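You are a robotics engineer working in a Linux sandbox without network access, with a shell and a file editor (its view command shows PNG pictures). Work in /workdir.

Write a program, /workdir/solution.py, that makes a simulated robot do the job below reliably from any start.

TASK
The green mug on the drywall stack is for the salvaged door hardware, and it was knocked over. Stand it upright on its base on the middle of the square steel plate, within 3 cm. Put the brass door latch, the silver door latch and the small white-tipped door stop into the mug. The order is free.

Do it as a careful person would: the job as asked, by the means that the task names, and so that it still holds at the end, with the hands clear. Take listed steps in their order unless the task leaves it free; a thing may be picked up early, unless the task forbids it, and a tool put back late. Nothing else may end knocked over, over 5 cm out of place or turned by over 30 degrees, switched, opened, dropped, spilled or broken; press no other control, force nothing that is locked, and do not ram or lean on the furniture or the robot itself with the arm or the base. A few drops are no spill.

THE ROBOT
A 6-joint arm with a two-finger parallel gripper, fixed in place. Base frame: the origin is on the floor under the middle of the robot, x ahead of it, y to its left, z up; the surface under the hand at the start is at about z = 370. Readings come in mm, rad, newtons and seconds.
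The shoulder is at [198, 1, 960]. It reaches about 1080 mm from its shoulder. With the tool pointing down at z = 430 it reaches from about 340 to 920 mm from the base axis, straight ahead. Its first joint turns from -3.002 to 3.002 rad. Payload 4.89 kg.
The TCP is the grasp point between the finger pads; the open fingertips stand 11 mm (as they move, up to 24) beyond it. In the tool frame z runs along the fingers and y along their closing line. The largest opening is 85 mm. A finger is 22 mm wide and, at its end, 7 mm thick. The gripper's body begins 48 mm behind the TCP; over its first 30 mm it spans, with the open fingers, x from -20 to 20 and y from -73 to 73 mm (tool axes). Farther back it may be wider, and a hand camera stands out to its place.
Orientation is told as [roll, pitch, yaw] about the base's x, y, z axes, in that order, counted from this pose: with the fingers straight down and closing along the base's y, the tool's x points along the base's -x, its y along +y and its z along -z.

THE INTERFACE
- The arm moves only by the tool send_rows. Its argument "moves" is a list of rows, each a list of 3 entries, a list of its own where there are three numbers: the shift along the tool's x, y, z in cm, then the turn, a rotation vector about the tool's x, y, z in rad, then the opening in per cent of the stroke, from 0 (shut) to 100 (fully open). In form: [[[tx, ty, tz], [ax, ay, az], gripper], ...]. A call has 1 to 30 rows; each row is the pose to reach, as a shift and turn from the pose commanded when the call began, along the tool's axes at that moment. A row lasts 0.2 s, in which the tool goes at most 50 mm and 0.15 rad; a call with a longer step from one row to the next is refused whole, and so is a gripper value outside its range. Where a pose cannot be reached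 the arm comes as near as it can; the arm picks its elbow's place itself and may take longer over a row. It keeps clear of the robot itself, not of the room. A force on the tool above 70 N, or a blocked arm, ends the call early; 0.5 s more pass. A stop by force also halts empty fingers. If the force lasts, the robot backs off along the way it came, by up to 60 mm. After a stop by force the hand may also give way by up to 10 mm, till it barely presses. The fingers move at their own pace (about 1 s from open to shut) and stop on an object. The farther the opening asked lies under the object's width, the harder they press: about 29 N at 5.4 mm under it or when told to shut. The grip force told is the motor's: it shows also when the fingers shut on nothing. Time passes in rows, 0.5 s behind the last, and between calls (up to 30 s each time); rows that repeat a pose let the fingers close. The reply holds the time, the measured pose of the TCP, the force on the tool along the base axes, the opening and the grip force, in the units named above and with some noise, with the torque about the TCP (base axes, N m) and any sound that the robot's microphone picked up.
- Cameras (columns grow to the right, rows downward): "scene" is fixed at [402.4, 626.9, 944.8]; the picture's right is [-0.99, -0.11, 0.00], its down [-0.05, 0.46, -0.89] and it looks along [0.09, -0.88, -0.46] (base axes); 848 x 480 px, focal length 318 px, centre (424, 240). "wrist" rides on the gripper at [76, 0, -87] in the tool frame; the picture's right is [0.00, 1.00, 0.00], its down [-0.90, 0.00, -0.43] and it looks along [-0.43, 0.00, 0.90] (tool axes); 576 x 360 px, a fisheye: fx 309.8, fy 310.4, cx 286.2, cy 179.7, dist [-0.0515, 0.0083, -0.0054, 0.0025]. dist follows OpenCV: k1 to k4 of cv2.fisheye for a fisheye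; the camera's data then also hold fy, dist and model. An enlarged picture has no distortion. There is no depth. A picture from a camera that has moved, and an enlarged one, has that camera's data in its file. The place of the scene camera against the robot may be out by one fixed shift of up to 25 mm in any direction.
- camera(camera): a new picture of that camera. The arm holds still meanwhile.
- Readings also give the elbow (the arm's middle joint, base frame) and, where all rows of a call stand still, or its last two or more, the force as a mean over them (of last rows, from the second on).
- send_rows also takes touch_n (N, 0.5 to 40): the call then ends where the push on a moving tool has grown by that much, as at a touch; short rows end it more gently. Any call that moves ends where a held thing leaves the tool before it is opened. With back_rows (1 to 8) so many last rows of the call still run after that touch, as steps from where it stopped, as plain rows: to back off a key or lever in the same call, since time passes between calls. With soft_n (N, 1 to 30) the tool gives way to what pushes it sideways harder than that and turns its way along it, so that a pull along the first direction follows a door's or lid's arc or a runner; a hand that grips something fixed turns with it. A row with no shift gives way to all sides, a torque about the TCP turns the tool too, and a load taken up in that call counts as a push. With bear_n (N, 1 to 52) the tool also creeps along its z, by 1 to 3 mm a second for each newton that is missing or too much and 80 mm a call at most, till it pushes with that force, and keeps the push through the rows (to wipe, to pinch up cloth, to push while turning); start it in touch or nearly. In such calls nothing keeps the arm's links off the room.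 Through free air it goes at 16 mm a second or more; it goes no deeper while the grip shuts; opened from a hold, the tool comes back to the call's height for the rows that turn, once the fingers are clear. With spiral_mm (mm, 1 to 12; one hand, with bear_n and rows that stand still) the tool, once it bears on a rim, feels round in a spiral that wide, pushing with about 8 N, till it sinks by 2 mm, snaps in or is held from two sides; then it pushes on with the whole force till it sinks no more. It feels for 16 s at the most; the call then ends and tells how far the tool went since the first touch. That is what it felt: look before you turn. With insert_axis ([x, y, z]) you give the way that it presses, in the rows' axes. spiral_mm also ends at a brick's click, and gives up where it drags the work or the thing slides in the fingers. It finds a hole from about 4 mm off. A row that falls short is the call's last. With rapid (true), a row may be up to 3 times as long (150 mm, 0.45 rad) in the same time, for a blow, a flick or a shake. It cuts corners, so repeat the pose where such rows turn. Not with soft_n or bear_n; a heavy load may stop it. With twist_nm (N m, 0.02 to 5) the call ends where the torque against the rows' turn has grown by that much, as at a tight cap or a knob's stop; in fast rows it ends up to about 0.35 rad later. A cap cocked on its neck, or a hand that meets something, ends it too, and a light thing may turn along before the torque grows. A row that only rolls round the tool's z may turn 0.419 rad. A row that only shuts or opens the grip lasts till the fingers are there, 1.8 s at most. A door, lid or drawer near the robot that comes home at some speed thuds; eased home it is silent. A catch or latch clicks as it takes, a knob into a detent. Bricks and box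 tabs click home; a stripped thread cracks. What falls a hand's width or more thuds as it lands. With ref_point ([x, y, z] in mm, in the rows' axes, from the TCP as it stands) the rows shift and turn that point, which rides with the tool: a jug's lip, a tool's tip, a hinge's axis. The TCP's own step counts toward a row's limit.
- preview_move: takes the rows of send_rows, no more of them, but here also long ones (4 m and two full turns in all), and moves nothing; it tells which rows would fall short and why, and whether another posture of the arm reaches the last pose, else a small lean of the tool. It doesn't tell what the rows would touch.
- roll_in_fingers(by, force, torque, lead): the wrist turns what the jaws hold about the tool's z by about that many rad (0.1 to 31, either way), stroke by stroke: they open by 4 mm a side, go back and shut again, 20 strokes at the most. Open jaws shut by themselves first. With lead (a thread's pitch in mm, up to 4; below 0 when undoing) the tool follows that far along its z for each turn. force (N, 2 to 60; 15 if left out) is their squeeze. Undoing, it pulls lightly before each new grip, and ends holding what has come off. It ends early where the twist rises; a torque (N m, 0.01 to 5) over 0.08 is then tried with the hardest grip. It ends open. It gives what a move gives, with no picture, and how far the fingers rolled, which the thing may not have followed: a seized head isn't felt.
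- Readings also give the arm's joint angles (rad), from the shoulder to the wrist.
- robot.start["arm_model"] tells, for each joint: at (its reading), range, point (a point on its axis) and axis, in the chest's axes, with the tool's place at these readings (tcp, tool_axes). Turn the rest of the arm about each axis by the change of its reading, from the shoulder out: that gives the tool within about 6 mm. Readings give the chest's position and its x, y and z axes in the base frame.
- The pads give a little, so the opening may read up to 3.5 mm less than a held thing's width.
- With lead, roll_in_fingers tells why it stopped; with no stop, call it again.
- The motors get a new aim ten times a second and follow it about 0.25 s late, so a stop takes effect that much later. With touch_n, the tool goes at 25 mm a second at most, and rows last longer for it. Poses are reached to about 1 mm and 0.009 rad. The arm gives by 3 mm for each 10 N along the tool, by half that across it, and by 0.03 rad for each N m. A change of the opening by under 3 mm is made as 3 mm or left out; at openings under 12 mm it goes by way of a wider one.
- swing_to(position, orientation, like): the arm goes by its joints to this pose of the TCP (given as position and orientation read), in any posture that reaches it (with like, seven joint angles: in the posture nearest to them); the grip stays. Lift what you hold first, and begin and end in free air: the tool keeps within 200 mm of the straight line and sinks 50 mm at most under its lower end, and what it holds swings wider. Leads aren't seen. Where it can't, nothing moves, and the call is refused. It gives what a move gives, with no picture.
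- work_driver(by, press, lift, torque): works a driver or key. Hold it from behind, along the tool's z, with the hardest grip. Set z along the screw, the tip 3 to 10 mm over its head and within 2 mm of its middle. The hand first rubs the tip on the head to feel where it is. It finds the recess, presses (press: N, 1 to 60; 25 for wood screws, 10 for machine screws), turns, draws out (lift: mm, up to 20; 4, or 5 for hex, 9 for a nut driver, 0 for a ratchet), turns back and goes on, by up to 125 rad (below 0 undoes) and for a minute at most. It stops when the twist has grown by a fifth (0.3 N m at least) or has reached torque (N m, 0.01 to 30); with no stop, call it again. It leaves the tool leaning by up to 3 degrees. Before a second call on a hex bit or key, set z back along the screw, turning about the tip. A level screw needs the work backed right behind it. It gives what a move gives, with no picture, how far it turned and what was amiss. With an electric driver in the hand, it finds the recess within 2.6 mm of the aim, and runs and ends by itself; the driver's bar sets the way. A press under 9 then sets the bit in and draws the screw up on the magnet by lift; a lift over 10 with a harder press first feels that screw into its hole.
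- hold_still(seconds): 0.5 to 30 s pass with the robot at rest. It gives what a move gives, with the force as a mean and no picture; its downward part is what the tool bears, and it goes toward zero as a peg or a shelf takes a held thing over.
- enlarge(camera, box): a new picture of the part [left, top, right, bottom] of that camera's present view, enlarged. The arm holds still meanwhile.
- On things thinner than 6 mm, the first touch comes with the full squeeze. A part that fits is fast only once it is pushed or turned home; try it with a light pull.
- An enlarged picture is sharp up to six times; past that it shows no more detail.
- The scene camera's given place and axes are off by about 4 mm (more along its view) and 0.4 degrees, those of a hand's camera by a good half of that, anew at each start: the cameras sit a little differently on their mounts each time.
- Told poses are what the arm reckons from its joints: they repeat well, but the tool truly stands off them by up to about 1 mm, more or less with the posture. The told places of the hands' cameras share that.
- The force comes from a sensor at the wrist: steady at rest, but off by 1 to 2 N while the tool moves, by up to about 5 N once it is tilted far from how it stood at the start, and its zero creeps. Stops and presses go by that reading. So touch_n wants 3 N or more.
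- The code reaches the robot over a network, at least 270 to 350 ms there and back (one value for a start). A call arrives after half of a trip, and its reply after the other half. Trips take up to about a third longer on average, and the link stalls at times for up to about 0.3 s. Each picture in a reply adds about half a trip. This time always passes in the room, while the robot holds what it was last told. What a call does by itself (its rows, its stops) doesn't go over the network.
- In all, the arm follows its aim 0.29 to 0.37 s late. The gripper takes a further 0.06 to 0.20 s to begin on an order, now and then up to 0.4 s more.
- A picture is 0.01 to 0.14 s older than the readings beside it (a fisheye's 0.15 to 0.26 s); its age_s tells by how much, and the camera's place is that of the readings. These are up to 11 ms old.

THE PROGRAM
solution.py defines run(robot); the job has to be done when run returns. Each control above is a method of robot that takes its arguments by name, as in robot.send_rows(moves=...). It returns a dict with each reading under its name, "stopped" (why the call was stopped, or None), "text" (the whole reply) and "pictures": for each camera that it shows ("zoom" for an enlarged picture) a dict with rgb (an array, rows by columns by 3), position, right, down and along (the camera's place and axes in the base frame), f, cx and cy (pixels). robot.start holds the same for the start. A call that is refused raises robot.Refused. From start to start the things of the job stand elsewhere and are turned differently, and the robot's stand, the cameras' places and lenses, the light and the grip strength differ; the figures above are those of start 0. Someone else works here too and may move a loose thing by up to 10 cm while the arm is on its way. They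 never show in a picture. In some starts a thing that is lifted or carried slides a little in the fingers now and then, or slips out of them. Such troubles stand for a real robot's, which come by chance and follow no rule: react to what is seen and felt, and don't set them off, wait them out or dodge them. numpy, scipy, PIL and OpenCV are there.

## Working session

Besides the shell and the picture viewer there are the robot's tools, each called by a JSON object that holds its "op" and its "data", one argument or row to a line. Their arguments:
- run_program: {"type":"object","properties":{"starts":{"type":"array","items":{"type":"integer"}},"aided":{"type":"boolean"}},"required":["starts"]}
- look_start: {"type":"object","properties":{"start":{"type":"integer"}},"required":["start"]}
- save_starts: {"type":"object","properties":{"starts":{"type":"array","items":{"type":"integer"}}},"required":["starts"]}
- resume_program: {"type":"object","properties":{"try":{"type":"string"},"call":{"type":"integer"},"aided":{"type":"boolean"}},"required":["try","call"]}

Start 0 reads:
time: 0.0
position: [198.4, -612.0, 866.3]
orientation: [0.0, 0.0, 0.0]
ft_force: [0.0, 0.0, 0.0]
moment: [0.0, 0.0, 0.0]
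width: 85.3
grasp_force: 0.1
joint angles: [-1.564, 0.476, 0.0, 1.719, 2.196, 1.571, -1.564]
elbow: [67.9, -195.0, 1337.9]
chest position: [0.0, 0.2, 959.7]
chest axes: [[1.0, 0.0, 0.0], [0.0, 1.0, 0.0], [0.0, 0.0, 1.0]]
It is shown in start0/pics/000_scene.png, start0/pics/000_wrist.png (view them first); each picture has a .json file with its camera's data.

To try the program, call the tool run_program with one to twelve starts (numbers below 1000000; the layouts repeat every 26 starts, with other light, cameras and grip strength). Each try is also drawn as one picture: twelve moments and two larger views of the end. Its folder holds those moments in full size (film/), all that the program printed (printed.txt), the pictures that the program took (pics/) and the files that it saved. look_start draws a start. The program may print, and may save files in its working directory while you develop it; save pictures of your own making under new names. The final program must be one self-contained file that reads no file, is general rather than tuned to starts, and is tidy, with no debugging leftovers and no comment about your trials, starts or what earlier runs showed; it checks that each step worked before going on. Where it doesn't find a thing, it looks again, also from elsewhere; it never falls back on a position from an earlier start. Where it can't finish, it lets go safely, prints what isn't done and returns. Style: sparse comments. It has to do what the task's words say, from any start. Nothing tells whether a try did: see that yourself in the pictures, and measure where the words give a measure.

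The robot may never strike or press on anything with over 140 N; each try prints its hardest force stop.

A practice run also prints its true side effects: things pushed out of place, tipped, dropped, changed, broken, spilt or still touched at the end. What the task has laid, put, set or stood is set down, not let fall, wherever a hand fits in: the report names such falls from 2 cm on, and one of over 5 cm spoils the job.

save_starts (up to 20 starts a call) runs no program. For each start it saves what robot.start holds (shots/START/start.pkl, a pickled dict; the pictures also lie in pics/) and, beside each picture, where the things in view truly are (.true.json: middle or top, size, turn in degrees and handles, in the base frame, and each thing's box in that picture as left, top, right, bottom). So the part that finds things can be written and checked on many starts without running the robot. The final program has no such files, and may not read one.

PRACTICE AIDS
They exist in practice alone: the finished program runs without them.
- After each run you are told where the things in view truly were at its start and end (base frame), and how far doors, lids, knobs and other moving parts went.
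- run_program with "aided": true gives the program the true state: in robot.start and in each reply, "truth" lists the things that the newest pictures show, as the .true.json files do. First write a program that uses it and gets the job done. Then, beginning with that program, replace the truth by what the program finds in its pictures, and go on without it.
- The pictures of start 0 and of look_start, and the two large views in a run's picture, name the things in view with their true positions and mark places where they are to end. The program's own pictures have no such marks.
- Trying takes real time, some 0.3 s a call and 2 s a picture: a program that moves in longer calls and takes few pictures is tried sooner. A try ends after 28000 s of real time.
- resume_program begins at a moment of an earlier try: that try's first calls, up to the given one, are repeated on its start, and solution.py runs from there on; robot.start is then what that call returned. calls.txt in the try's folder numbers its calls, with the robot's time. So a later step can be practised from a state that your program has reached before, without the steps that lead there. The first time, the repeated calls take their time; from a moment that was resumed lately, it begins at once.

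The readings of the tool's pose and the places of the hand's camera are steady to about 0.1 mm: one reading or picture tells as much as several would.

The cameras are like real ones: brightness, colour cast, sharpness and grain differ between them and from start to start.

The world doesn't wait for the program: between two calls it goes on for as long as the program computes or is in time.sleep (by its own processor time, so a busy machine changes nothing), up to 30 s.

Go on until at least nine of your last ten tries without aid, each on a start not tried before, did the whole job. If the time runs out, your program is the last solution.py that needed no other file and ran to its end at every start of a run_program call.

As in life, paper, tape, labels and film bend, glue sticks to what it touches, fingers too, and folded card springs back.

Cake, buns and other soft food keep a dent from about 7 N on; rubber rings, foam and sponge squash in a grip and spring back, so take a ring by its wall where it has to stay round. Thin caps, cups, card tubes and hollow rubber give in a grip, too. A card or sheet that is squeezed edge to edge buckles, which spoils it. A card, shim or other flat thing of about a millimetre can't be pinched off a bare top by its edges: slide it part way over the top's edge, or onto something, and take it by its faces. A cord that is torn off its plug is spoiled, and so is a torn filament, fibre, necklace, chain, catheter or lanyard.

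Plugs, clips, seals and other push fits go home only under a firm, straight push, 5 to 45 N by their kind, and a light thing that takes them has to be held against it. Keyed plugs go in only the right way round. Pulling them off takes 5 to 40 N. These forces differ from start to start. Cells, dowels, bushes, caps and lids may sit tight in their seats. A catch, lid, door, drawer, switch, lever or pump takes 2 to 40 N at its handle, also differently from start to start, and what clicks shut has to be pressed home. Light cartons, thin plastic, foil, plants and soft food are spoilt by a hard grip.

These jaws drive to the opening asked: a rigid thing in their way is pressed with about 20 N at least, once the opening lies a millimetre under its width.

```bash
cd /workdir; ls -laR . | head -50; cat start0/pics/*.json; nproc; python3 -c "import cv2, scipy, numpy; print(cv2.__version__, scipy.__version__, numpy.__version__)"; pip list 2>/dev/null
```

```text
.:
total 16
drwxr-xr-x  4 agent agent 4096 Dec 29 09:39 .
drwxr-xr-x 22 root  root  4096 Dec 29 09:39 ..
drwxr-xr-x  2 agent agent 4096 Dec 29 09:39 pics
drwxr-xr-x  3 agent agent 4096 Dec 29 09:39 start0

./pics:
total 8
drwxr-xr-x 2 agent agent 4096 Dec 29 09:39 .
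drwxr-xr-x 4 agent agent 4096 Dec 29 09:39 ..

./start0:
total 12
drwxr-xr-x 3 agent agent 4096 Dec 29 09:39 .
drwxr-xr-x 4 agent agent 4096 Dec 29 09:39 ..
drwxr-xr-x 2 agent agent 4096 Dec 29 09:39 pics

./start0/pics:
total 884
drwxr-xr-x 2 agent agent   4096 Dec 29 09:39 .
drwxr-xr-x 3 agent agent   4096 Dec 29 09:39 ..
-rw-r--r-- 1 agent agent    196 Jan  1  1970 000_scene.json
-rw-r--r-- 1 agent agent 614752 Jan  1  1970 000_scene.png
-rw-r--r-- 1 agent agent    270 Jan  1  1970 000_wrist.json
-rw-r--r-- 1 agent agent 268395 Jan  1  1970 000_wrist.png
{"position": [402.4, 626.9, 944.8], "right": [-0.9943, -0.1068, 0.0], "down": [-0.0496, 0.4619, -0.8856], "along": [0.0946, -0.8805, -0.4645], "f": 318.2, "cx": 424.0, "cy": 240.0, "age_s": 0.092}{"position": [121.2, -612.8, 952.5], "right": [-0.0005, 1.0, 0.0002], "down": [0.9026, 0.0004, 0.4304], "along": [0.4304, 0.0004, -0.9026], "f": 309.8, "cx": 286.2, "cy": 179.7, "fy": 310.4, "dist": [-0.0515, 0.0083, -0.0054, 0.0025], "model": "fisheye", "age_s": 0.187}2
4.12.0 1.16.1 2.3.5
```

View /workdir/start0/pics/000_scene.png

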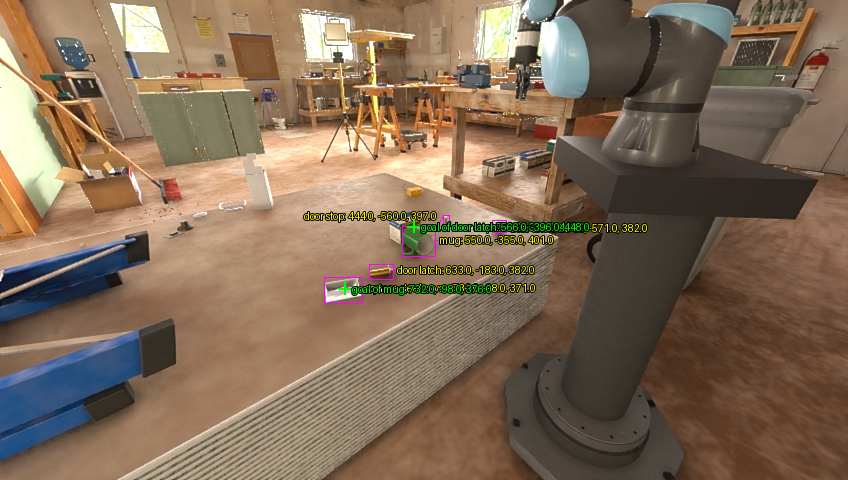

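View /workdir/start0/pics/000_wrist.png

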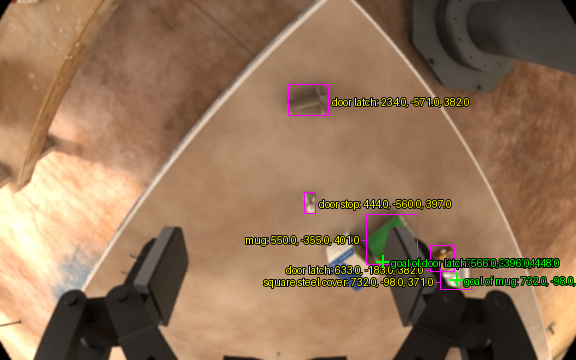

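{"op": "save_starts", "data": {
  "starts": [0,1,2,3,4,5,6,7,8,9,10,11,12,13,14,15,16,17,18,19]
}}

```text
shots/0: start.pkl, pics/000_scene.true.json, pics/000_wrist.true.json
shots/1: start.pkl, pics/000_scene.true.json, pics/000_wrist.true.json
shots/2: start.pkl, pics/000_scene.true.json, pics/000_wrist.true.json
shots/3: start.pkl, pics/000_scene.true.json, pics/000_wrist.true.json
shots/4: start.pkl, pics/000_scene.true.json, pics/000_wrist.true.json
shots/5: start.pkl, pics/000_scene.true.json, pics/000_wrist.true.json
shots/6: start.pkl, pics/000_scene.true.json, pics/000_wrist.true.json
shots/7: start.pkl, pics/000_scene.true.json, pics/000_wrist.true.json
shots/8: start.pkl, pics/000_scene.true.json, pics/000_wrist.true.json
shots/9: start.pkl, pics/000_scene.true.json, pics/000_wrist.true.json
shots/10: start.pkl, pics/000_scene.true.json, pics/000_wrist.true.json
shots/11: start.pkl, pics/000_scene.true.json, pics/000_wrist.true.json
shots/12: start.pkl, pics/000_scene.true.json, pics/000_wrist.true.json
shots/13: start.pkl, pics/000_scene.true.json, pics/000_wrist.true.json
shots/14: start.pkl, pics/000_scene.true.json, pics/000_wrist.true.json
shots/15: start.pkl, pics/000_scene.true.json, pics/000_wrist.true.json
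shots/16: start.pkl, pics/000_scene.true.json, pics/000_wrist.true.json
shots/17: start.pkl, pics/000_scene.true.json, pics/000_wrist.true.json
shots/18: start.pkl, pics/000_scene.true.json, pics/000_wrist.true.json
shots/19: start.pkl, pics/000_scene.true.json, pics/000_wrist.true.json
```

{"op": "look_start", "data": {
  "start": 1
}}

```text
time: 0.0
position: [473.8, -26.2, 907.7]
orientation: [0.0, 0.0, 0.002]
ft_force: [0.0, 0.0, 0.0]
moment: [0.0, 0.0, 0.0]
width: 85.3
grasp_force: 0.1
joint angles: [-0.393, -0.051, 0.0, 2.264, 2.213, 1.571, -0.394]
elbow: [43.0, 15.0, 1384.1]
chest position: [-0.1, 0.1, 959.9]
chest axes: [[1.0, 0.0004, 0.0], [-0.0004, 1.0, 0.0], [0.0, 0.0, 1.0]]
pictures: runs/002_start1/pics/000_scene.png, runs/002_start1/pics/000_wrist.png
```

{"op": "save_starts", "data": {
  "starts": [20,21,22,23,24,25]
}}

```text
shots/20: start.pkl, pics/000_scene.true.json, pics/000_wrist.true.json
shots/21: start.pkl, pics/000_scene.true.json, pics/000_wrist.true.json
shots/22: start.pkl, pics/000_scene.true.json, pics/000_wrist.true.json
shots/23: start.pkl, pics/000_scene.true.json, pics/000_wrist.true.json
shots/24: start.pkl, pics/000_scene.true.json, pics/000_wrist.true.json
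shots/25: start.pkl, pics/000_scene.true.json, pics/000_wrist.true.json
```

```bash
cd /workdir; cat shots/0/pics/*.true.json; python3 -c "
import pickle
d=pickle.load(open('shots/0/start.pkl','rb'))
for k,v in d.items():
    if k=='pictures':
        for c,p in v.items(): print(c,{a:(b if a!='rgb' else b.shape) for a,b in p.items()})
    else: print(k,repr(v))
"
```

```text
{"time_s": 0.0, "things": [{"name": "mug", "centre": [550.0, -355.0, 401.0], "size": [116.0, 78.0, 95.0], "yaw": 43.0, "tilt": 89, "foot_top_z": [339.0, 462.0], "handles": [[580.0, -316.0, 377.0]], "box": [402, 226, 435, 256]}, {"name": "square steel cover", "centre": [732.0, -98.0, 371.0], "size": [100.0, 100.0, 3.0], "yaw": -67.0, "tilt": 0, "foot_top_z": [370.0, 373.0], "box": [324, 277, 362, 303]}, {"name": "door stop", "centre": [444.0, -560.0, 397.0], "size": [26.0, 26.0, 54.0], "yaw": -167.0, "tilt": 0, "foot_top_z": [370.0, 424.0], "box": [443, 215, 449, 229]}, {"name": "door latch", "centre": [633.0, -183.0, 382.0], "size": [74.0, 56.0, 25.0], "yaw": -160.0, "tilt": 1, "foot_top_z": [368.0, 395.0], "box": [369, 264, 393, 279]}, {"name": "door latch", "centre": [234.0, -571.0, 382.0], "size": [74.0, 56.0, 25.0], "yaw": 104.0, "tilt": 1, "foot_top_z": [368.0, 395.0], "box": [492, 220, 506, 232]}]}{"time_s": 0.0, "things": [{"name": "mug", "centre": [550.0, -355.0, 401.0], "size": [116.0, 78.0, 95.0], "yaw": 43.0, "tilt": 89, "foot_top_z": [339.0, 462.0], "handles": [[580.0, -316.0, 377.0]], "box": [366, 214, 417, 264]}, {"name": "square steel cover", "centre": [732.0, -98.0, 371.0], "size": [100.0, 100.0, 3.0], "yaw": -67.0, "tilt": 0, "foot_top_z": [370.0, 373.0], "box": [440, 260, 471, 289]}, {"name": "door stop", "centre": [444.0, -560.0, 397.0], "size": [26.0, 26.0, 54.0], "yaw": -167.0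, "tilt": 0, "foot_top_z": [370.0, 424.0], "box": [304, 192, 315, 213]}, {"name": "door latch", "centre": [633.0, -183.0, 382.0], "size": [74.0, 56.0, 25.0], "yaw": -160.0, "tilt": 1, "foot_top_z": [368.0, 395.0], "box": [430, 245, 454, 271]}, {"name": "door latch", "centre": [234.0, -571.0, 382.0], "size": [74.0, 56.0, 25.0], "yaw": 104.0, "tilt": 1, "foot_top_z": [368.0, 395.0], "box": [288, 84, 328, 115]}]}stopped None
text 'time: 0.0\nposition: [198.4, -612.0, 866.3]\norientation: [0.0, 0.0, 0.0]\nft_force: [0.0, 0.0, 0.0]\nmoment: [0.0, 0.0, 0.0]\nwidth: 85.3\ngrasp_force: 0.1\njoint angles: [-1.564, 0.476, 0.0, 1.719, 2.196, 1.571, -1.564]\nelbow: [67.9, -195.0, 1337.9]\nchest position: [0.0, 0.2, 959.7]\nchest axes: [[1.0, 0.0, 0.0], [0.0, 1.0, 0.0], [0.0, 0.0, 1.0]]'
time 0.0
position [198.4, -612.0, 866.3]
orientation [0.0, 0.0, 0.0]
ft_force [0.0, 0.0, 0.0]
moment [0.0, 0.0, 0.0]
width 85.3
grasp_force 0.1
joint angles [-1.564, 0.476, 0.0, 1.719, 2.196, 1.571, -1.564]
elbow [67.9, -195.0, 1337.9]
chest position [0.0, 0.2, 959.7]
chest axes [[1.0, 0.0, 0.0], [0.0, 1.0, 0.0], [0.0, 0.0, 1.0]]
scene {'position': array([402.4, 626.9, 944.8]), 'right': array([-0.9943, -0.1068,  0.    ]), 'down': array([-0.0496,  0.4619, -0.8856]), 'along': array([ 0.0946, -0.8805, -0.4645]), 'f': 318.2, 'cx': 424.0, 'cy': 240.0, 'age_s': 0.092, 'rgb': (480, 848, 3)}
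wrist {'position': array([ 121.2, -612.8,  952.5]), 'right': array([-5.e-04,  1.e+00,  2.e-04]), 'down': array([9.026e-01, 4.000e-04, 4.304e-01]), 'along': array([ 4.304e-01,  4.000e-04, -9.026e-01]), 'f': 309.8, 'cx': 286.2, 'cy': 179.7, 'fy': 310.4, 'dist': array([-0.0515,  0.0083, -0.0054,  0.0025]), 'model': 'fisheye', 'age_s': 0.187, 'rgb': (360, 576, 3)}
arm_model {'at': [-1.56364, 0.47595, 0.0, 1.71967, 2.1958, 1.5708, -1.56382], 'range': [[-2.96706, 2.96706], [-1.65806, 1.95477], [0.0, 0.0], [0.03491, 2.86234], [-1.15192, 4.76475], [-2.96706, 2.96706], [-3.05433, 3.05433]], 'point': [[60.0, 0.0, 0.0], [198.0, 1.0, 0.0], [198.0, 1.0, 0.0], [68.4, -194.7, 377.8], [70.6, -512.6, 148.5], [197.6, -511.7, 148.5], [198.3, -611.7, 48.5]], 'axis': [[0.0, 0.0, 1.0], [1.0, 0.0071, 0.0], [0.0, 0.0, 0.0], [1.0, 0.0071, 0.0], [-1.0, -0.0071, 0.0], [-0.0071, 1.0, -0.0003], [0.0, -0.0003, -1.0]], 'slides': [False, False, False, False, False, False, False], 'tcp': [198.3, -611.8, -93.5], 'tool_axes': [[-1.0, -0.0002, 0.0], [-0.0002, 1.0, -0.0003], [0.0, -0.0003, -1.0]]}
```

View /workdir/runs/002_start1/pics/000_scene.png

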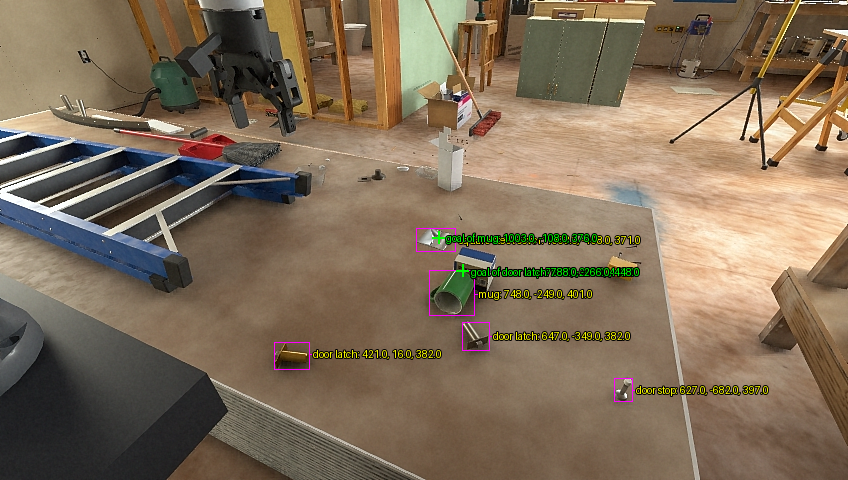

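View /workdir/runs/002_start1/pics/000_wrist.png

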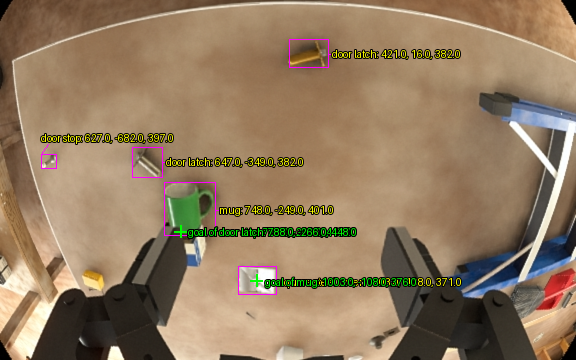

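```bash
cd /workdir; cat > tab.py <<'E'
import pickle, json, numpy as np
for s in range(26):
    d=pickle.load(open(f'shots/{s}/start.pkl','rb'))
    th={}
    for c in ('scene','wrist'):
        for t in json.load(open(f'shots/{s}/pics/000_{c}.true.json'))['things']:
            th.setdefault((t['name'],tuple(t['centre'])),[t,''])[1]+=c[0]
    p=d['pictures']
    print(s,'tcp',d['position'],d['orientation'],'scene',p['scene']['position'],p['scene']['f'],p['scene']['rgb'].shape,'wf',p['wrist']['f'],p['wrist']['rgb'].shape, 'chest',d['chest position'], 'j',d['joint angles'])
    for k,(t,c) in th.items():
        print('    ',c,t['name'],t['centre'],t['size'],t['yaw'],t['tilt'],t.get('handles',''),'r=%.0f'%np.hypot(*t['centre'][:2]))
E
python3 tab.py
cat > mont.py <<'E'
import pickle, numpy as np, cv2
for c,(n,w) in dict(scene=(2,848),wrist=(3,576)).items():
    ims=[]
    for s in range(26):
        d=pickle.load(open(f'shots/{s}/start.pkl','rb'))
        im=d['pictures'][c]['rgb'][:,:,::-1].copy()
        cv2.putText(im,str(s),(5,25),0,0.9,(0,255,255),2)
        ims.append(im)
    per=n*3
    for k in range(0,26,per):
        g=ims[k:k+per]
        while len(g)<per: g.append(np.zeros_like(ims[0]))
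        cv2.imwrite(f'pics/m_{c}_{k}.jpg',np.vstack([np.hstack(g[i*n:(i+1)*n]) for i in range(3)]),[1,92])
E
python3 mont.py; ls pics
```

```text
0 tcp [198.4, -612.0, 866.3] [0.0, 0.0, 0.0] scene [402.4 626.9 944.8] 318.2 (480, 848, 3) wf 309.8 (360, 576, 3) chest [0.0, 0.2, 959.7] j [-1.564, 0.476, 0.0, 1.719, 2.196, 1.571, -1.564]
     sw mug [550.0, -355.0, 401.0] [116.0, 78.0, 95.0] 43.0 89 [[580.0, -316.0, 377.0]] r=655
     sw square steel cover [732.0, -98.0, 371.0] [100.0, 100.0, 3.0] -67.0 0  r=739
     sw door stop [444.0, -560.0, 397.0] [26.0, 26.0, 54.0] -167.0 0  r=715
     sw door latch [633.0, -183.0, 382.0] [74.0, 56.0, 25.0] -160.0 1  r=659
     sw door latch [234.0, -571.0, 382.0] [74.0, 56.0, 25.0] 104.0 1  r=617
1 tcp [473.8, -26.2, 907.7] [0.0, 0.0, 0.002] scene [  69.4 -491.3 1101.6] 365.0 (480, 848, 3) wf 309.8 (360, 576, 3) chest [-0.1, 0.1, 959.9] j [-0.393, -0.051, 0.0, 2.264, 2.213, 1.571, -0.394]
     sw mug [748.0, -249.0, 401.0] [116.0, 78.0, 95.0] 88.0 89 [[742.0, -200.0, 377.0]] r=788
     sw square steel cover [1003.0, -108.0, 371.0] [100.0, 100.0, 3.0] 86.0 0  r=1009
     sw door stop [627.0, -682.0, 397.0] [26.0, 26.0, 54.0] 44.0 0  r=926
     sw door latch [421.0, 16.0, 382.0] [74.0, 56.0, 25.0] 107.0 1  r=421
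     sw door latch [647.0, -349.0, 382.0] [74.0, 56.0, 25.0] -134.0 1  r=735
2 tcp [620.3, -67.7, 890.2] [0.0, 0.0, 0.0] scene [  49.9  478.  1102.6] 326.7 (480, 848, 3) wf 309.8 (360, 576, 3) chest [-0.2, 0.1, 960.2] j [-0.36, 0.316, 0.0, 1.888, 2.204, 1.571, -0.36]
     sw mug [668.0, -461.0, 401.0] [116.0, 78.0, 95.0] 43.0 89 [[697.0, -423.0, 377.0]] r=812
     sw square steel cover [875.0, -451.0, 371.0] [100.0, 100.0, 3.0] 45.0 0  r=984
     sw door stop [580.0, -742.0, 397.0] [26.0, 26.0, 54.0] 25.0 0  r=942
     sw door latch [534.0, -222.0, 382.0] [74.0, 56.0, 25.0] -44.0 1  r=578
     sw door latch [444.0, -376.0, 382.0] [74.0, 56.0, 25.0] 150.0 1  r=582
3 tcp [502.9, -341.1, 919.5] [0.0, -0.002, 0.001] scene [ 236.6 -507.4 1098.1] 257.4 (480, 848, 3) wf 309.8 (360, 576, 3) chest [-0.1, 0.1, 960.2] j [-0.899, 0.264, 0.0, 1.869, 2.133, 1.569, -0.899]
     sw mug [703.0, -508.0, 401.0] [116.0, 78.0, 95.0] 43.0 89 [[733.0, -469.0, 377.0]] r=867
     sw square steel cover [861.0, -148.0, 371.0] [100.0, 100.0, 3.0] -173.0 0  r=874
     sw door stop [565.0, -728.0, 397.0] [26.0, 26.0, 54.0] -74.0 0  r=922
     sw door latch [595.0, -258.0, 382.0] [74.0, 56.0, 25.0] 166.0 1  r=649
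     sw door latch [353.0, -670.0, 382.0] [74.0, 56.0, 25.0] 133.0 1  r=757
4 tcp [192.8, -597.1, 906.9] [0.0, 0.0, 0.0] scene [ 398.7  475.7 1107.2] 321.9 (480, 848, 3) wf 309.8 (360, 576, 3) chest [-0.1, -0.1, 959.9] j [-1.573, 0.391, 0.0, 1.726, 2.119, 1.571, -1.573]
     sw mug [748.0, -407.0, 401.0] [116.0, 78.0, 95.0] 88.0 89 [[742.0, -358.0, 377.0]] r=852
     sw square steel cover [987.0, -152.0, 371.0] [100.0, 100.0, 3.0] 38.0 0  r=999
     sw door stop [541.0, -724.0, 397.0] [26.0, 26.0, 54.0] -100.0 0  r=904
     sw door latch [640.0, -154.0, 382.0] [74.0, 56.0, 25.0] 160.0 1  r=658
     sw door latch [471.0, -474.0, 382.0] [74.0, 56.0, 25.0] -125.0 1  r=668
5 tcp [256.2, -529.3, 876.2] [0.002, 0.0, 0.0] scene [ 412.5  479.6 1106.2] 312.2 (480, 848, 3) wf 309.8 (360, 576, 3) chest [-0.1, -0.1, 960.0] j [-1.456, 0.337, 0.0, 1.901, 2.238, 1.571, -1.456]
     sw mug [655.0, -389.0, 401.0] [116.0, 78.0, 95.0] 43.0 89 [[684.0, -350.0, 377.0]] r=762
     sw square steel cover [688.0, -257.0, 371.0] [100.0, 100.0, 3.0] -178.0 0  r=734
     sw door stop [383.0, -447.0, 397.0] [26.0, 26.0, 54.0] -25.0 0  r=589
     sw door latch [827.0, 63.0, 382.0] [74.0, 56.0, 25.0] 51.0 1  r=829
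     sw door latch [463.0, -400.0, 382.0] [74.0, 56.0, 25.0] 104.0 1  r=612
6 tcp [238.3, -426.1, 910.1] [0.0, -0.002, 0.002] scene [ 393.8 -633.  1098. ] 274.2 (480, 848, 3) wf 309.8 (360, 576, 3) chest [0.0, -0.1, 959.9] j [-1.47, 0.061, 0.0, 2.143, 2.204, 1.569, -1.473]
     sw mug [629.0, -363.0, 401.0] [116.0, 78.0, 95.0] 43.0 89 [[658.0, -324.0, 377.0]] r=726
     sw square steel cover [827.0, -337.0, 371.0] [100.0, 100.0, 3.0] 175.0 0  r=893
     sw door stop [392.0, -387.0, 397.0] [26.0, 26.0, 54.0] -180.0 0  r=551
     sw door latch [762.0, -65.0, 382.0] [74.0, 56.0, 25.0] -34.0 1  r=765
     sw door latch [511.0, -468.0, 382.0] [74.0, 56.0, 25.0] -160.0 1  r=693
7 tcp [391.6, 255.4, 875.4] [-0.002, 0.002, 0.0] scene [ 396.9 -477.6 1103.7] 377.3 (480, 848, 3) wf 309.8 (360, 576, 3) chest [0.0, -0.1, 960.1] j [0.33, 0.024, 0.0, 2.297, 2.32, 1.571, 0.33]
     sw mug [678.0, 590.0, 401.0] [116.0, 78.0, 95.0] 133.0 89 [[639.0, 620.0, 377.0]] r=899
     sw square steel cover [529.0, 829.0, 371.0] [100.0, 100.0, 3.0] 113.0 0  r=983
     sw door stop [841.0, 477.0, 397.0] [26.0, 26.0, 54.0] -12.0 0  r=967
     sw door latch [395.0, 356.0, 382.0] [74.0, 56.0, 25.0] 113.0 1  r=532
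     sw door latch [544.0, 368.0, 382.0] [74.0, 56.0, 25.0] -129.0 1  r=657
8 tcp [454.9, -304.9, 939.0] [0.0, 0.0, 0.0] scene [  67.7 -484.6  945.4] 262.8 (480, 848, 3) wf 309.8 (360, 576, 3) chest [0.2, 0.1, 959.9] j [-0.93, 0.105, 0.0, 2.007, 2.11, 1.571, -0.929]
     sw mug [748.0, -182.0, 401.0] [116.0, 78.0, 95.0] 88.0 89 [[742.0, -134.0, 377.0]] r=770
     sw square steel cover [1013.0, 1.0, 371.0] [100.0, 100.0, 3.0] 87.0 0  r=1013
     sw door stop [684.0, -478.0, 397.0] [26.0, 26.0, 54.0] -60.0 0  r=834
     sw door latch [463.0, 251.0, 382.0] [74.0, 56.0, 25.0] -67.0 1  r=527
     sw door latch [441.0, -405.0, 382.0] [74.0, 56.0, 25.0] -110.0 1  r=599
9 tcp [256.3, -419.3, 850.0] [0.002, 0.002, 0.005] scene [  74.2 -501.7  946.9] 345.4 (480, 848, 3) wf 309.8 (360, 576, 3) chest [-0.0, -0.1, 960.0] j [-1.426, 0.178, 0.0, 2.21, 2.388, 1.573, -1.431]
     sw mug [789.0, -594.0, 401.0] [116.0, 78.0, 95.0] 43.0 89 [[819.0, -555.0, 377.0]] r=988
     sw square steel cover [870.0, -462.0, 371.0] [100.0, 100.0, 3.0] 17.0 0  r=985
     sw door stop [622.0, -607.0, 397.0] [26.0, 26.0, 54.0] 160.0 0  r=869
     sw door latch [818.0, -268.0, 382.0] [74.0, 56.0, 25.0] -42.0 1  r=861
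     sw door latch [544.0, -619.0, 382.0] [74.0, 56.0, 25.0] 131.0 1  r=824
10 tcp [432.2, -160.8, 917.5] [0.0, 0.0, 0.0] scene [ 416.6  483.4 1105.3] 293.5 (480, 848, 3) wf 309.8 (360, 576, 3) chest [-0.1, 0.0, 960.0] j [-0.744, -0.093, 0.0, 2.271, 2.178, 1.571, -0.744]
     sw mug [548.0, -582.0, 401.0] [116.0, 78.0, 95.0] 43.0 89 [[577.0, -543.0, 377.0]] r=799
     sw square steel cover [735.0, -393.0, 371.0] [100.0, 100.0, 3.0] -9.0 0  r=833
     sw door stop [330.0, -569.0, 397.0] [26.0, 26.0, 54.0] 69.0 0  r=658
     sw door latch [537.0, -139.0, 382.0] [74.0, 56.0, 25.0] 162.0 1  r=555
     sw door latch [384.0, -732.0, 382.0] [74.0, 56.0, 25.0] -151.0 1  r=827
11 tcp [169.8, -601.8, 917.3] [0.0, 0.0, 0.0] scene [397.5 476.3 945.9] 355.3 (480, 848, 3) wf 309.8 (360, 576, 3) chest [-0.1, -0.1, 960.0] j [-1.611, 0.379, 0.0, 1.714, 2.093, 1.571, -1.611]
     sw mug [721.0, -455.0, 401.0] [116.0, 78.0, 95.0] 43.0 89 [[750.0, -416.0, 377.0]] r=853
     sw square steel cover [894.0, -180.0, 371.0] [100.0, 100.0, 3.0] 66.0 0  r=912
     sw door stop [483.0, -565.0, 397.0] [26.0, 26.0, 54.0] 169.0 0  r=743
     sw door latch [699.0, -37.0, 382.0] [74.0, 56.0, 25.0] 135.0 1  r=700
     sw door latch [333.0, -432.0, 382.0] [74.0, 56.0, 25.0] -103.0 1  r=545
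12 tcp [455.7, -286.8, 918.2] [0.0, 0.0, -0.002] scene [ 228.7 -482.5 1099.4] 380.3 (480, 848, 3) wf 309.8 (360, 576, 3) chest [0.1, -0.1, 959.9] j [-0.904, 0.112, 0.0, 2.063, 2.173, 1.571, -0.904]
     sw mug [698.0, -150.0, 401.0] [116.0, 78.0, 95.0] 88.0 89 [[692.0, -102.0, 377.0]] r=714
     sw square steel cover [967.0, 171.0, 371.0] [100.0, 100.0, 3.0] 9.0 0  r=982
     sw door stop [657.0, -300.0, 397.0] [26.0, 26.0, 54.0] -80.0 0  r=722
     sw door latch [347.0, 182.0, 382.0] [74.0, 56.0, 25.0] -23.0 1  r=392
     sw door latch [558.0, -300.0, 382.0] [74.0, 56.0, 25.0] -147.0 1  r=634
13 tcp [531.6, -54.0, 872.8] [0.0, 0.0, 0.002] scene [  67.7 -641.6 1099.5] 354.6 (480, 848, 3) wf 309.8 (360, 576, 3) chest [0.1, 0.1, 960.1] j [-0.4, 0.157, 0.0, 2.155, 2.313, 1.571, -0.401]
     sw mug [781.0, -412.0, 401.0] [116.0, 78.0, 95.0] 88.0 89 [[775.0, -363.0, 377.0]] r=883
     sw square steel cover [900.0, -223.0, 371.0] [100.0, 100.0, 3.0] -121.0 0  r=927
     sw door stop [642.0, -605.0, 397.0] [26.0, 26.0, 54.0] 26.0 0  r=882
     sw door latch [690.0, -334.0, 382.0] [74.0, 56.0, 25.0] 123.0 1  r=767
     sw door latch [396.0, -666.0, 382.0] [74.0, 56.0, 25.0] -126.0 1  r=775
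14 tcp [136.9, -465.0, 893.3] [0.0, 0.002, 0.0] scene [  62.4 -635.2 1099.2] 327.3 (480, 848, 3) wf 309.8 (360, 576, 3) chest [-0.0, 0.1, 959.9] j [-1.695, 0.112, 0.0, 2.142, 2.253, 1.573, -1.695]
     sw mug [714.0, -449.0, 401.0] [116.0, 78.0, 95.0] 43.0 89 [[744.0, -410.0, 377.0]] r=843
     sw square steel cover [700.0, -344.0, 371.0] [100.0, 100.0, 3.0] 42.0 0  r=780
     sw door stop [636.0, -555.0, 397.0] [26.0, 26.0, 54.0] 25.0 0  r=844
     sw door latch [728.0, -193.0, 382.0] [74.0, 56.0, 25.0] -107.0 1  r=753
     sw door latch [477.0, -393.0, 382.0] [74.0, 56.0, 25.0] 163.0 1  r=618
15 tcp [482.4, 311.0, 938.8] [-0.002, 0.002, 0.0] scene [ 382.  -632.2 1110.3] 266.4 (480, 848, 3) wf 309.8 (360, 576, 3) chest [-0.1, -0.1, 960.1] j [0.377, 0.164, 0.0, 1.937, 2.1, 1.571, 0.377]
     sw mug [386.0, 723.0, 401.0] [116.0, 78.0, 95.0] 133.0 89 [[348.0, 753.0, 377.0]] r=820
     sw square steel cover [304.0, 861.0, 371.0] [100.0, 100.0, 3.0] 172.0 0  r=913
     sw door stop [710.0, 653.0, 397.0] [26.0, 26.0, 54.0] 143.0 0  r=965
     sw door latch [149.0, 768.0, 382.0] [74.0, 56.0, 25.0] -101.0 1  r=782
     sw door latch [324.0, 266.0, 382.0] [74.0, 56.0, 25.0] 5.0 1  r=419
16 tcp [581.8, 207.2, 908.5] [0.0, -0.002, 0.0] scene [ 73.5 491.9 948.6] 322.1 (480, 848, 3) wf 309.8 (360, 576, 3) chest [-0.0, -0.1, 960.1] j [0.136, 0.284, 0.0, 1.876, 2.161, 1.571, 0.136]
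     sw mug [882.0, -62.0, 401.0] [116.0, 78.0, 95.0] 88.0 89 [[876.0, -14.0, 377.0]] r=884
     sw square steel cover [907.0, 351.0, 371.0] [100.0, 100.0, 3.0] -94.0 0  r=973
     sw door stop [646.0, -368.0, 397.0] [26.0, 26.0, 54.0] 179.0 0  r=743
     sw door latch [505.0, 147.0, 382.0] [74.0, 56.0, 25.0] 180.0 1  r=526
     sw door latch [884.0, -426.0, 382.0] [74.0, 56.0, 25.0] 155.0 1  r=981
17 tcp [603.6, -193.6, 878.8] [0.0, 0.0, 0.0] scene [ 407.3  626.1 1109. ] 349.6 (480, 848, 3) wf 309.8 (360, 576, 3) chest [0.0, 0.0, 960.0] j [-0.576, 0.358, 0.0, 1.862, 2.22, 1.571, -0.576]
     sw mug [573.0, -485.0, 401.0] [116.0, 78.0, 95.0] 43.0 89 [[603.0, -447.0, 377.0]] r=751
     sw square steel cover [910.0, -267.0, 371.0] [100.0, 100.0, 3.0] 157.0 0  r=948
     sw door stop [404.0, -798.0, 397.0] [26.0, 26.0, 54.0] 144.0 0  r=894
     sw door latch [649.0, -184.0, 382.0] [74.0, 56.0, 25.0] 134.0 1  r=675
     sw door latch [176.0, -572.0, 382.0] [74.0, 56.0, 25.0] -79.0 1  r=598
18 tcp [556.0, 66.9, 887.4] [0.0, 0.004, 0.002] scene [  71.5 -501.6  942. ] 257.4 (480, 848, 3) wf 309.8 (360, 576, 3) chest [0.1, 0.1, 960.0] j [-0.138, 0.188, 0.0, 2.066, 2.251, 1.571, -0.14]
     sw mug [749.0, -360.0, 401.0] [116.0, 78.0, 95.0] 88.0 89 [[742.0, -311.0, 377.0]] r=831
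     sw square steel cover [975.0, -122.0, 371.0] [100.0, 100.0, 3.0] 77.0 0  r=983
     sw door stop [640.0, -655.0, 397.0] [26.0, 26.0, 54.0] 4.0 0  r=916
     sw door latch [519.0, -246.0, 382.0] [74.0, 56.0, 25.0] 56.0 1  r=574
     sw door latch [431.0, -662.0, 382.0] [74.0, 56.0, 25.0] 142.0 1  r=790
19 tcp [582.9, 14.9, 913.3] [0.0, -0.002, 0.002] scene [ 399.6  480.1 1100. ] 322.1 (480, 848, 3) wf 309.8 (360, 576, 3) chest [-0.2, 0.0, 960.2] j [-0.232, 0.194, 0.0, 1.977, 2.173, 1.571, -0.232]
     sw mug [635.0, 138.0, 401.0] [116.0, 78.0, 95.0] 88.0 89 [[629.0, 186.0, 377.0]] r=650
     sw square steel cover [899.0, 240.0, 371.0] [100.0, 100.0, 3.0] 104.0 0  r=930
     sw door stop [461.0, -115.0, 397.0] [26.0, 26.0, 54.0] -150.0 0  r=475
     sw door latch [532.0, 180.0, 382.0] [74.0, 56.0, 25.0] -132.0 1  r=562
     sw door latch [444.0, -21.0, 382.0] [74.0, 56.0, 25.0] 28.0 1  r=444
20 tcp [358.8, -274.9, 847.1] [0.002, 0.0, 0.002] scene [ 228.2 -636.4 1096.1] 321.6 (480, 848, 3) wf 309.8 (360, 576, 3) chest [0.1, 0.0, 960.0] j [-1.08, 0.059, 0.0, 2.363, 2.421, 1.571, -1.082]
     sw mug [559.0, -566.0, 401.0] [116.0, 78.0, 95.0] 42.0 89 [[589.0, -528.0, 377.0]] r=796
     sw square steel cover [788.0, -380.0, 371.0] [100.0, 100.0, 3.0] -40.0 0  r=875
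     sw door stop [433.0, -461.0, 397.0] [26.0, 26.0, 54.0] 51.0 0  r=632
     sw door latch [491.0, -332.0, 382.0] [74.0, 56.0, 25.0] -149.0 1  r=593
     sw door latch [436.0, -683.0, 382.0] [74.0, 56.0, 25.0] 6.0 1  r=810
21 tcp [443.2, -467.9, 909.6] [0.0, 0.0, 0.0] scene [  66.3 -508.  1098.1] 298.1 (480, 848, 3) wf 309.8 (360, 576, 3) chest [0.1, 0.0, 960.0] j [-1.108, 0.374, 0.0, 1.745, 2.119, 1.571, -1.108]
     sw mug [544.0, -349.0, 401.0] [116.0, 78.0, 95.0] 43.0 89 [[573.0, -310.0, 377.0]] r=646
     sw square steel cover [683.0, -283.0, 371.0] [100.0, 100.0, 3.0] 89.0 0  r=739
     sw door stop [512.0, -628.0, 397.0] [26.0, 26.0, 54.0] 97.0 0  r=810
     sw door latch [763.0, -137.0, 382.0] [74.0, 56.0, 25.0] 50.0 1  r=775
     sw door latch [267.0, -566.0, 382.0] [74.0, 56.0, 25.0] -118.0 1  r=626
22 tcp [646.6, -0.7, 884.4] [0.0, -0.002, -0.002] scene [ 225.2 -631.2 1099.5] 257.4 (480, 848, 3) wf 309.8 (360, 576, 3) chest [0.0, -0.2, 960.1] j [-0.232, 0.37, 0.0, 1.829, 2.199, 1.571, -0.23]
     sw mug [749.0, -337.0, 401.0] [116.0, 78.0, 95.0] 88.0 89 [[742.0, -288.0, 377.0]] r=821
     sw square steel cover [902.0, -131.0, 371.0] [100.0, 100.0, 3.0] -46.0 0  r=911
     sw door stop [751.0, -462.0, 397.0] [26.0, 26.0, 54.0] 166.0 0  r=882
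     sw door latch [445.0, -87.0, 382.0] [74.0, 56.0, 25.0] -51.0 1  r=453
     sw door latch [469.0, -578.0, 382.0] [74.0, 56.0, 25.0] 67.0 1  r=744
23 tcp [456.1, -16.2, 915.6] [0.0, 0.0, 0.0] scene [ 238.3 -495.7 1098.7] 257.4 (480, 848, 3) wf 309.8 (360, 576, 3) chest [0.0, -0.0, 960.1] j [-0.386, -0.113, 0.0, 2.293, 2.18, 1.571, -0.386]
     sw mug [578.0, -381.0, 401.0] [116.0, 78.0, 95.0] 44.0 89 [[608.0, -341.0, 380.0]] r=692
     sw square steel cover [631.0, -298.0, 371.0] [100.0, 100.0, 3.0] -174.0 0  r=698
     sw door stop [474.0, -620.0, 397.0] [26.0, 26.0, 54.0] 6.0 0  r=780
     sw door latch [676.0, -172.0, 382.0] [74.0, 56.0, 25.0] -112.0 1  r=698
     sw door latch [344.0, -501.0, 382.0] [74.0, 56.0, 25.0] -49.0 1  r=608
24 tcp [463.5, 185.2, 875.6] [0.0, -0.002, 0.002] scene [ 395.4 -628.7 1102.3] 388.1 (480, 848, 3) wf 309.8 (360, 576, 3) chest [-0.0, 0.3, 960.2] j [0.124, 0.082, 0.0, 2.234, 2.318, 1.571, 0.122]
     sw mug [798.0, -50.0, 401.0] [116.0, 78.0, 95.0] 88.0 89 [[792.0, -2.0, 377.0]] r=800
     sw square steel cover [990.0, 168.0, 371.0] [100.0, 100.0, 3.0] 13.0 0  r=1004
     sw door stop [610.0, -198.0, 397.0] [26.0, 26.0, 54.0] -9.0 0  r=641
     sw door latch [532.0, 95.0, 382.0] [74.0, 56.0, 25.0] -87.0 1  r=540
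     sw door latch [572.0, -110.0, 382.0] [74.0, 56.0, 25.0] -2.0 1  r=582
25 tcp [622.2, -54.6, 861.8] [0.0, 0.0, 0.0] scene [ 397.6 -631.9 1098.2] 300.9 (480, 848, 3) wf 309.8 (360, 576, 3) chest [0.1, 0.1, 960.0] j [-0.337, 0.361, 0.0, 1.915, 2.276, 1.571, -0.337]
     sw mug [572.0, -377.0, 401.0] [116.0, 78.0, 95.0] 43.0 89 [[602.0, -338.0, 377.0]] r=685
     sw square steel cover [688.0, -339.0, 371.0] [100.0, 100.0, 3.0] 40.0 0  r=767
     sw door stop [357.0, -342.0, 397.0] [26.0, 26.0, 54.0] 175.0 0  r=494
     sw door latch [581.0, -142.0, 382.0] [74.0, 56.0, 25.0] 27.0 1  r=598
     sw door latch [197.0, -525.0, 382.0] [74.0, 56.0, 25.0] -146.0 1  r=561
m_scene_0.jpg
m_scene_12.jpg
m_scene_18.jpg
m_scene_24.jpg
m_scene_6.jpg
m_wrist_0.jpg
m_wrist_18.jpg
m_wrist_9.jpg
```

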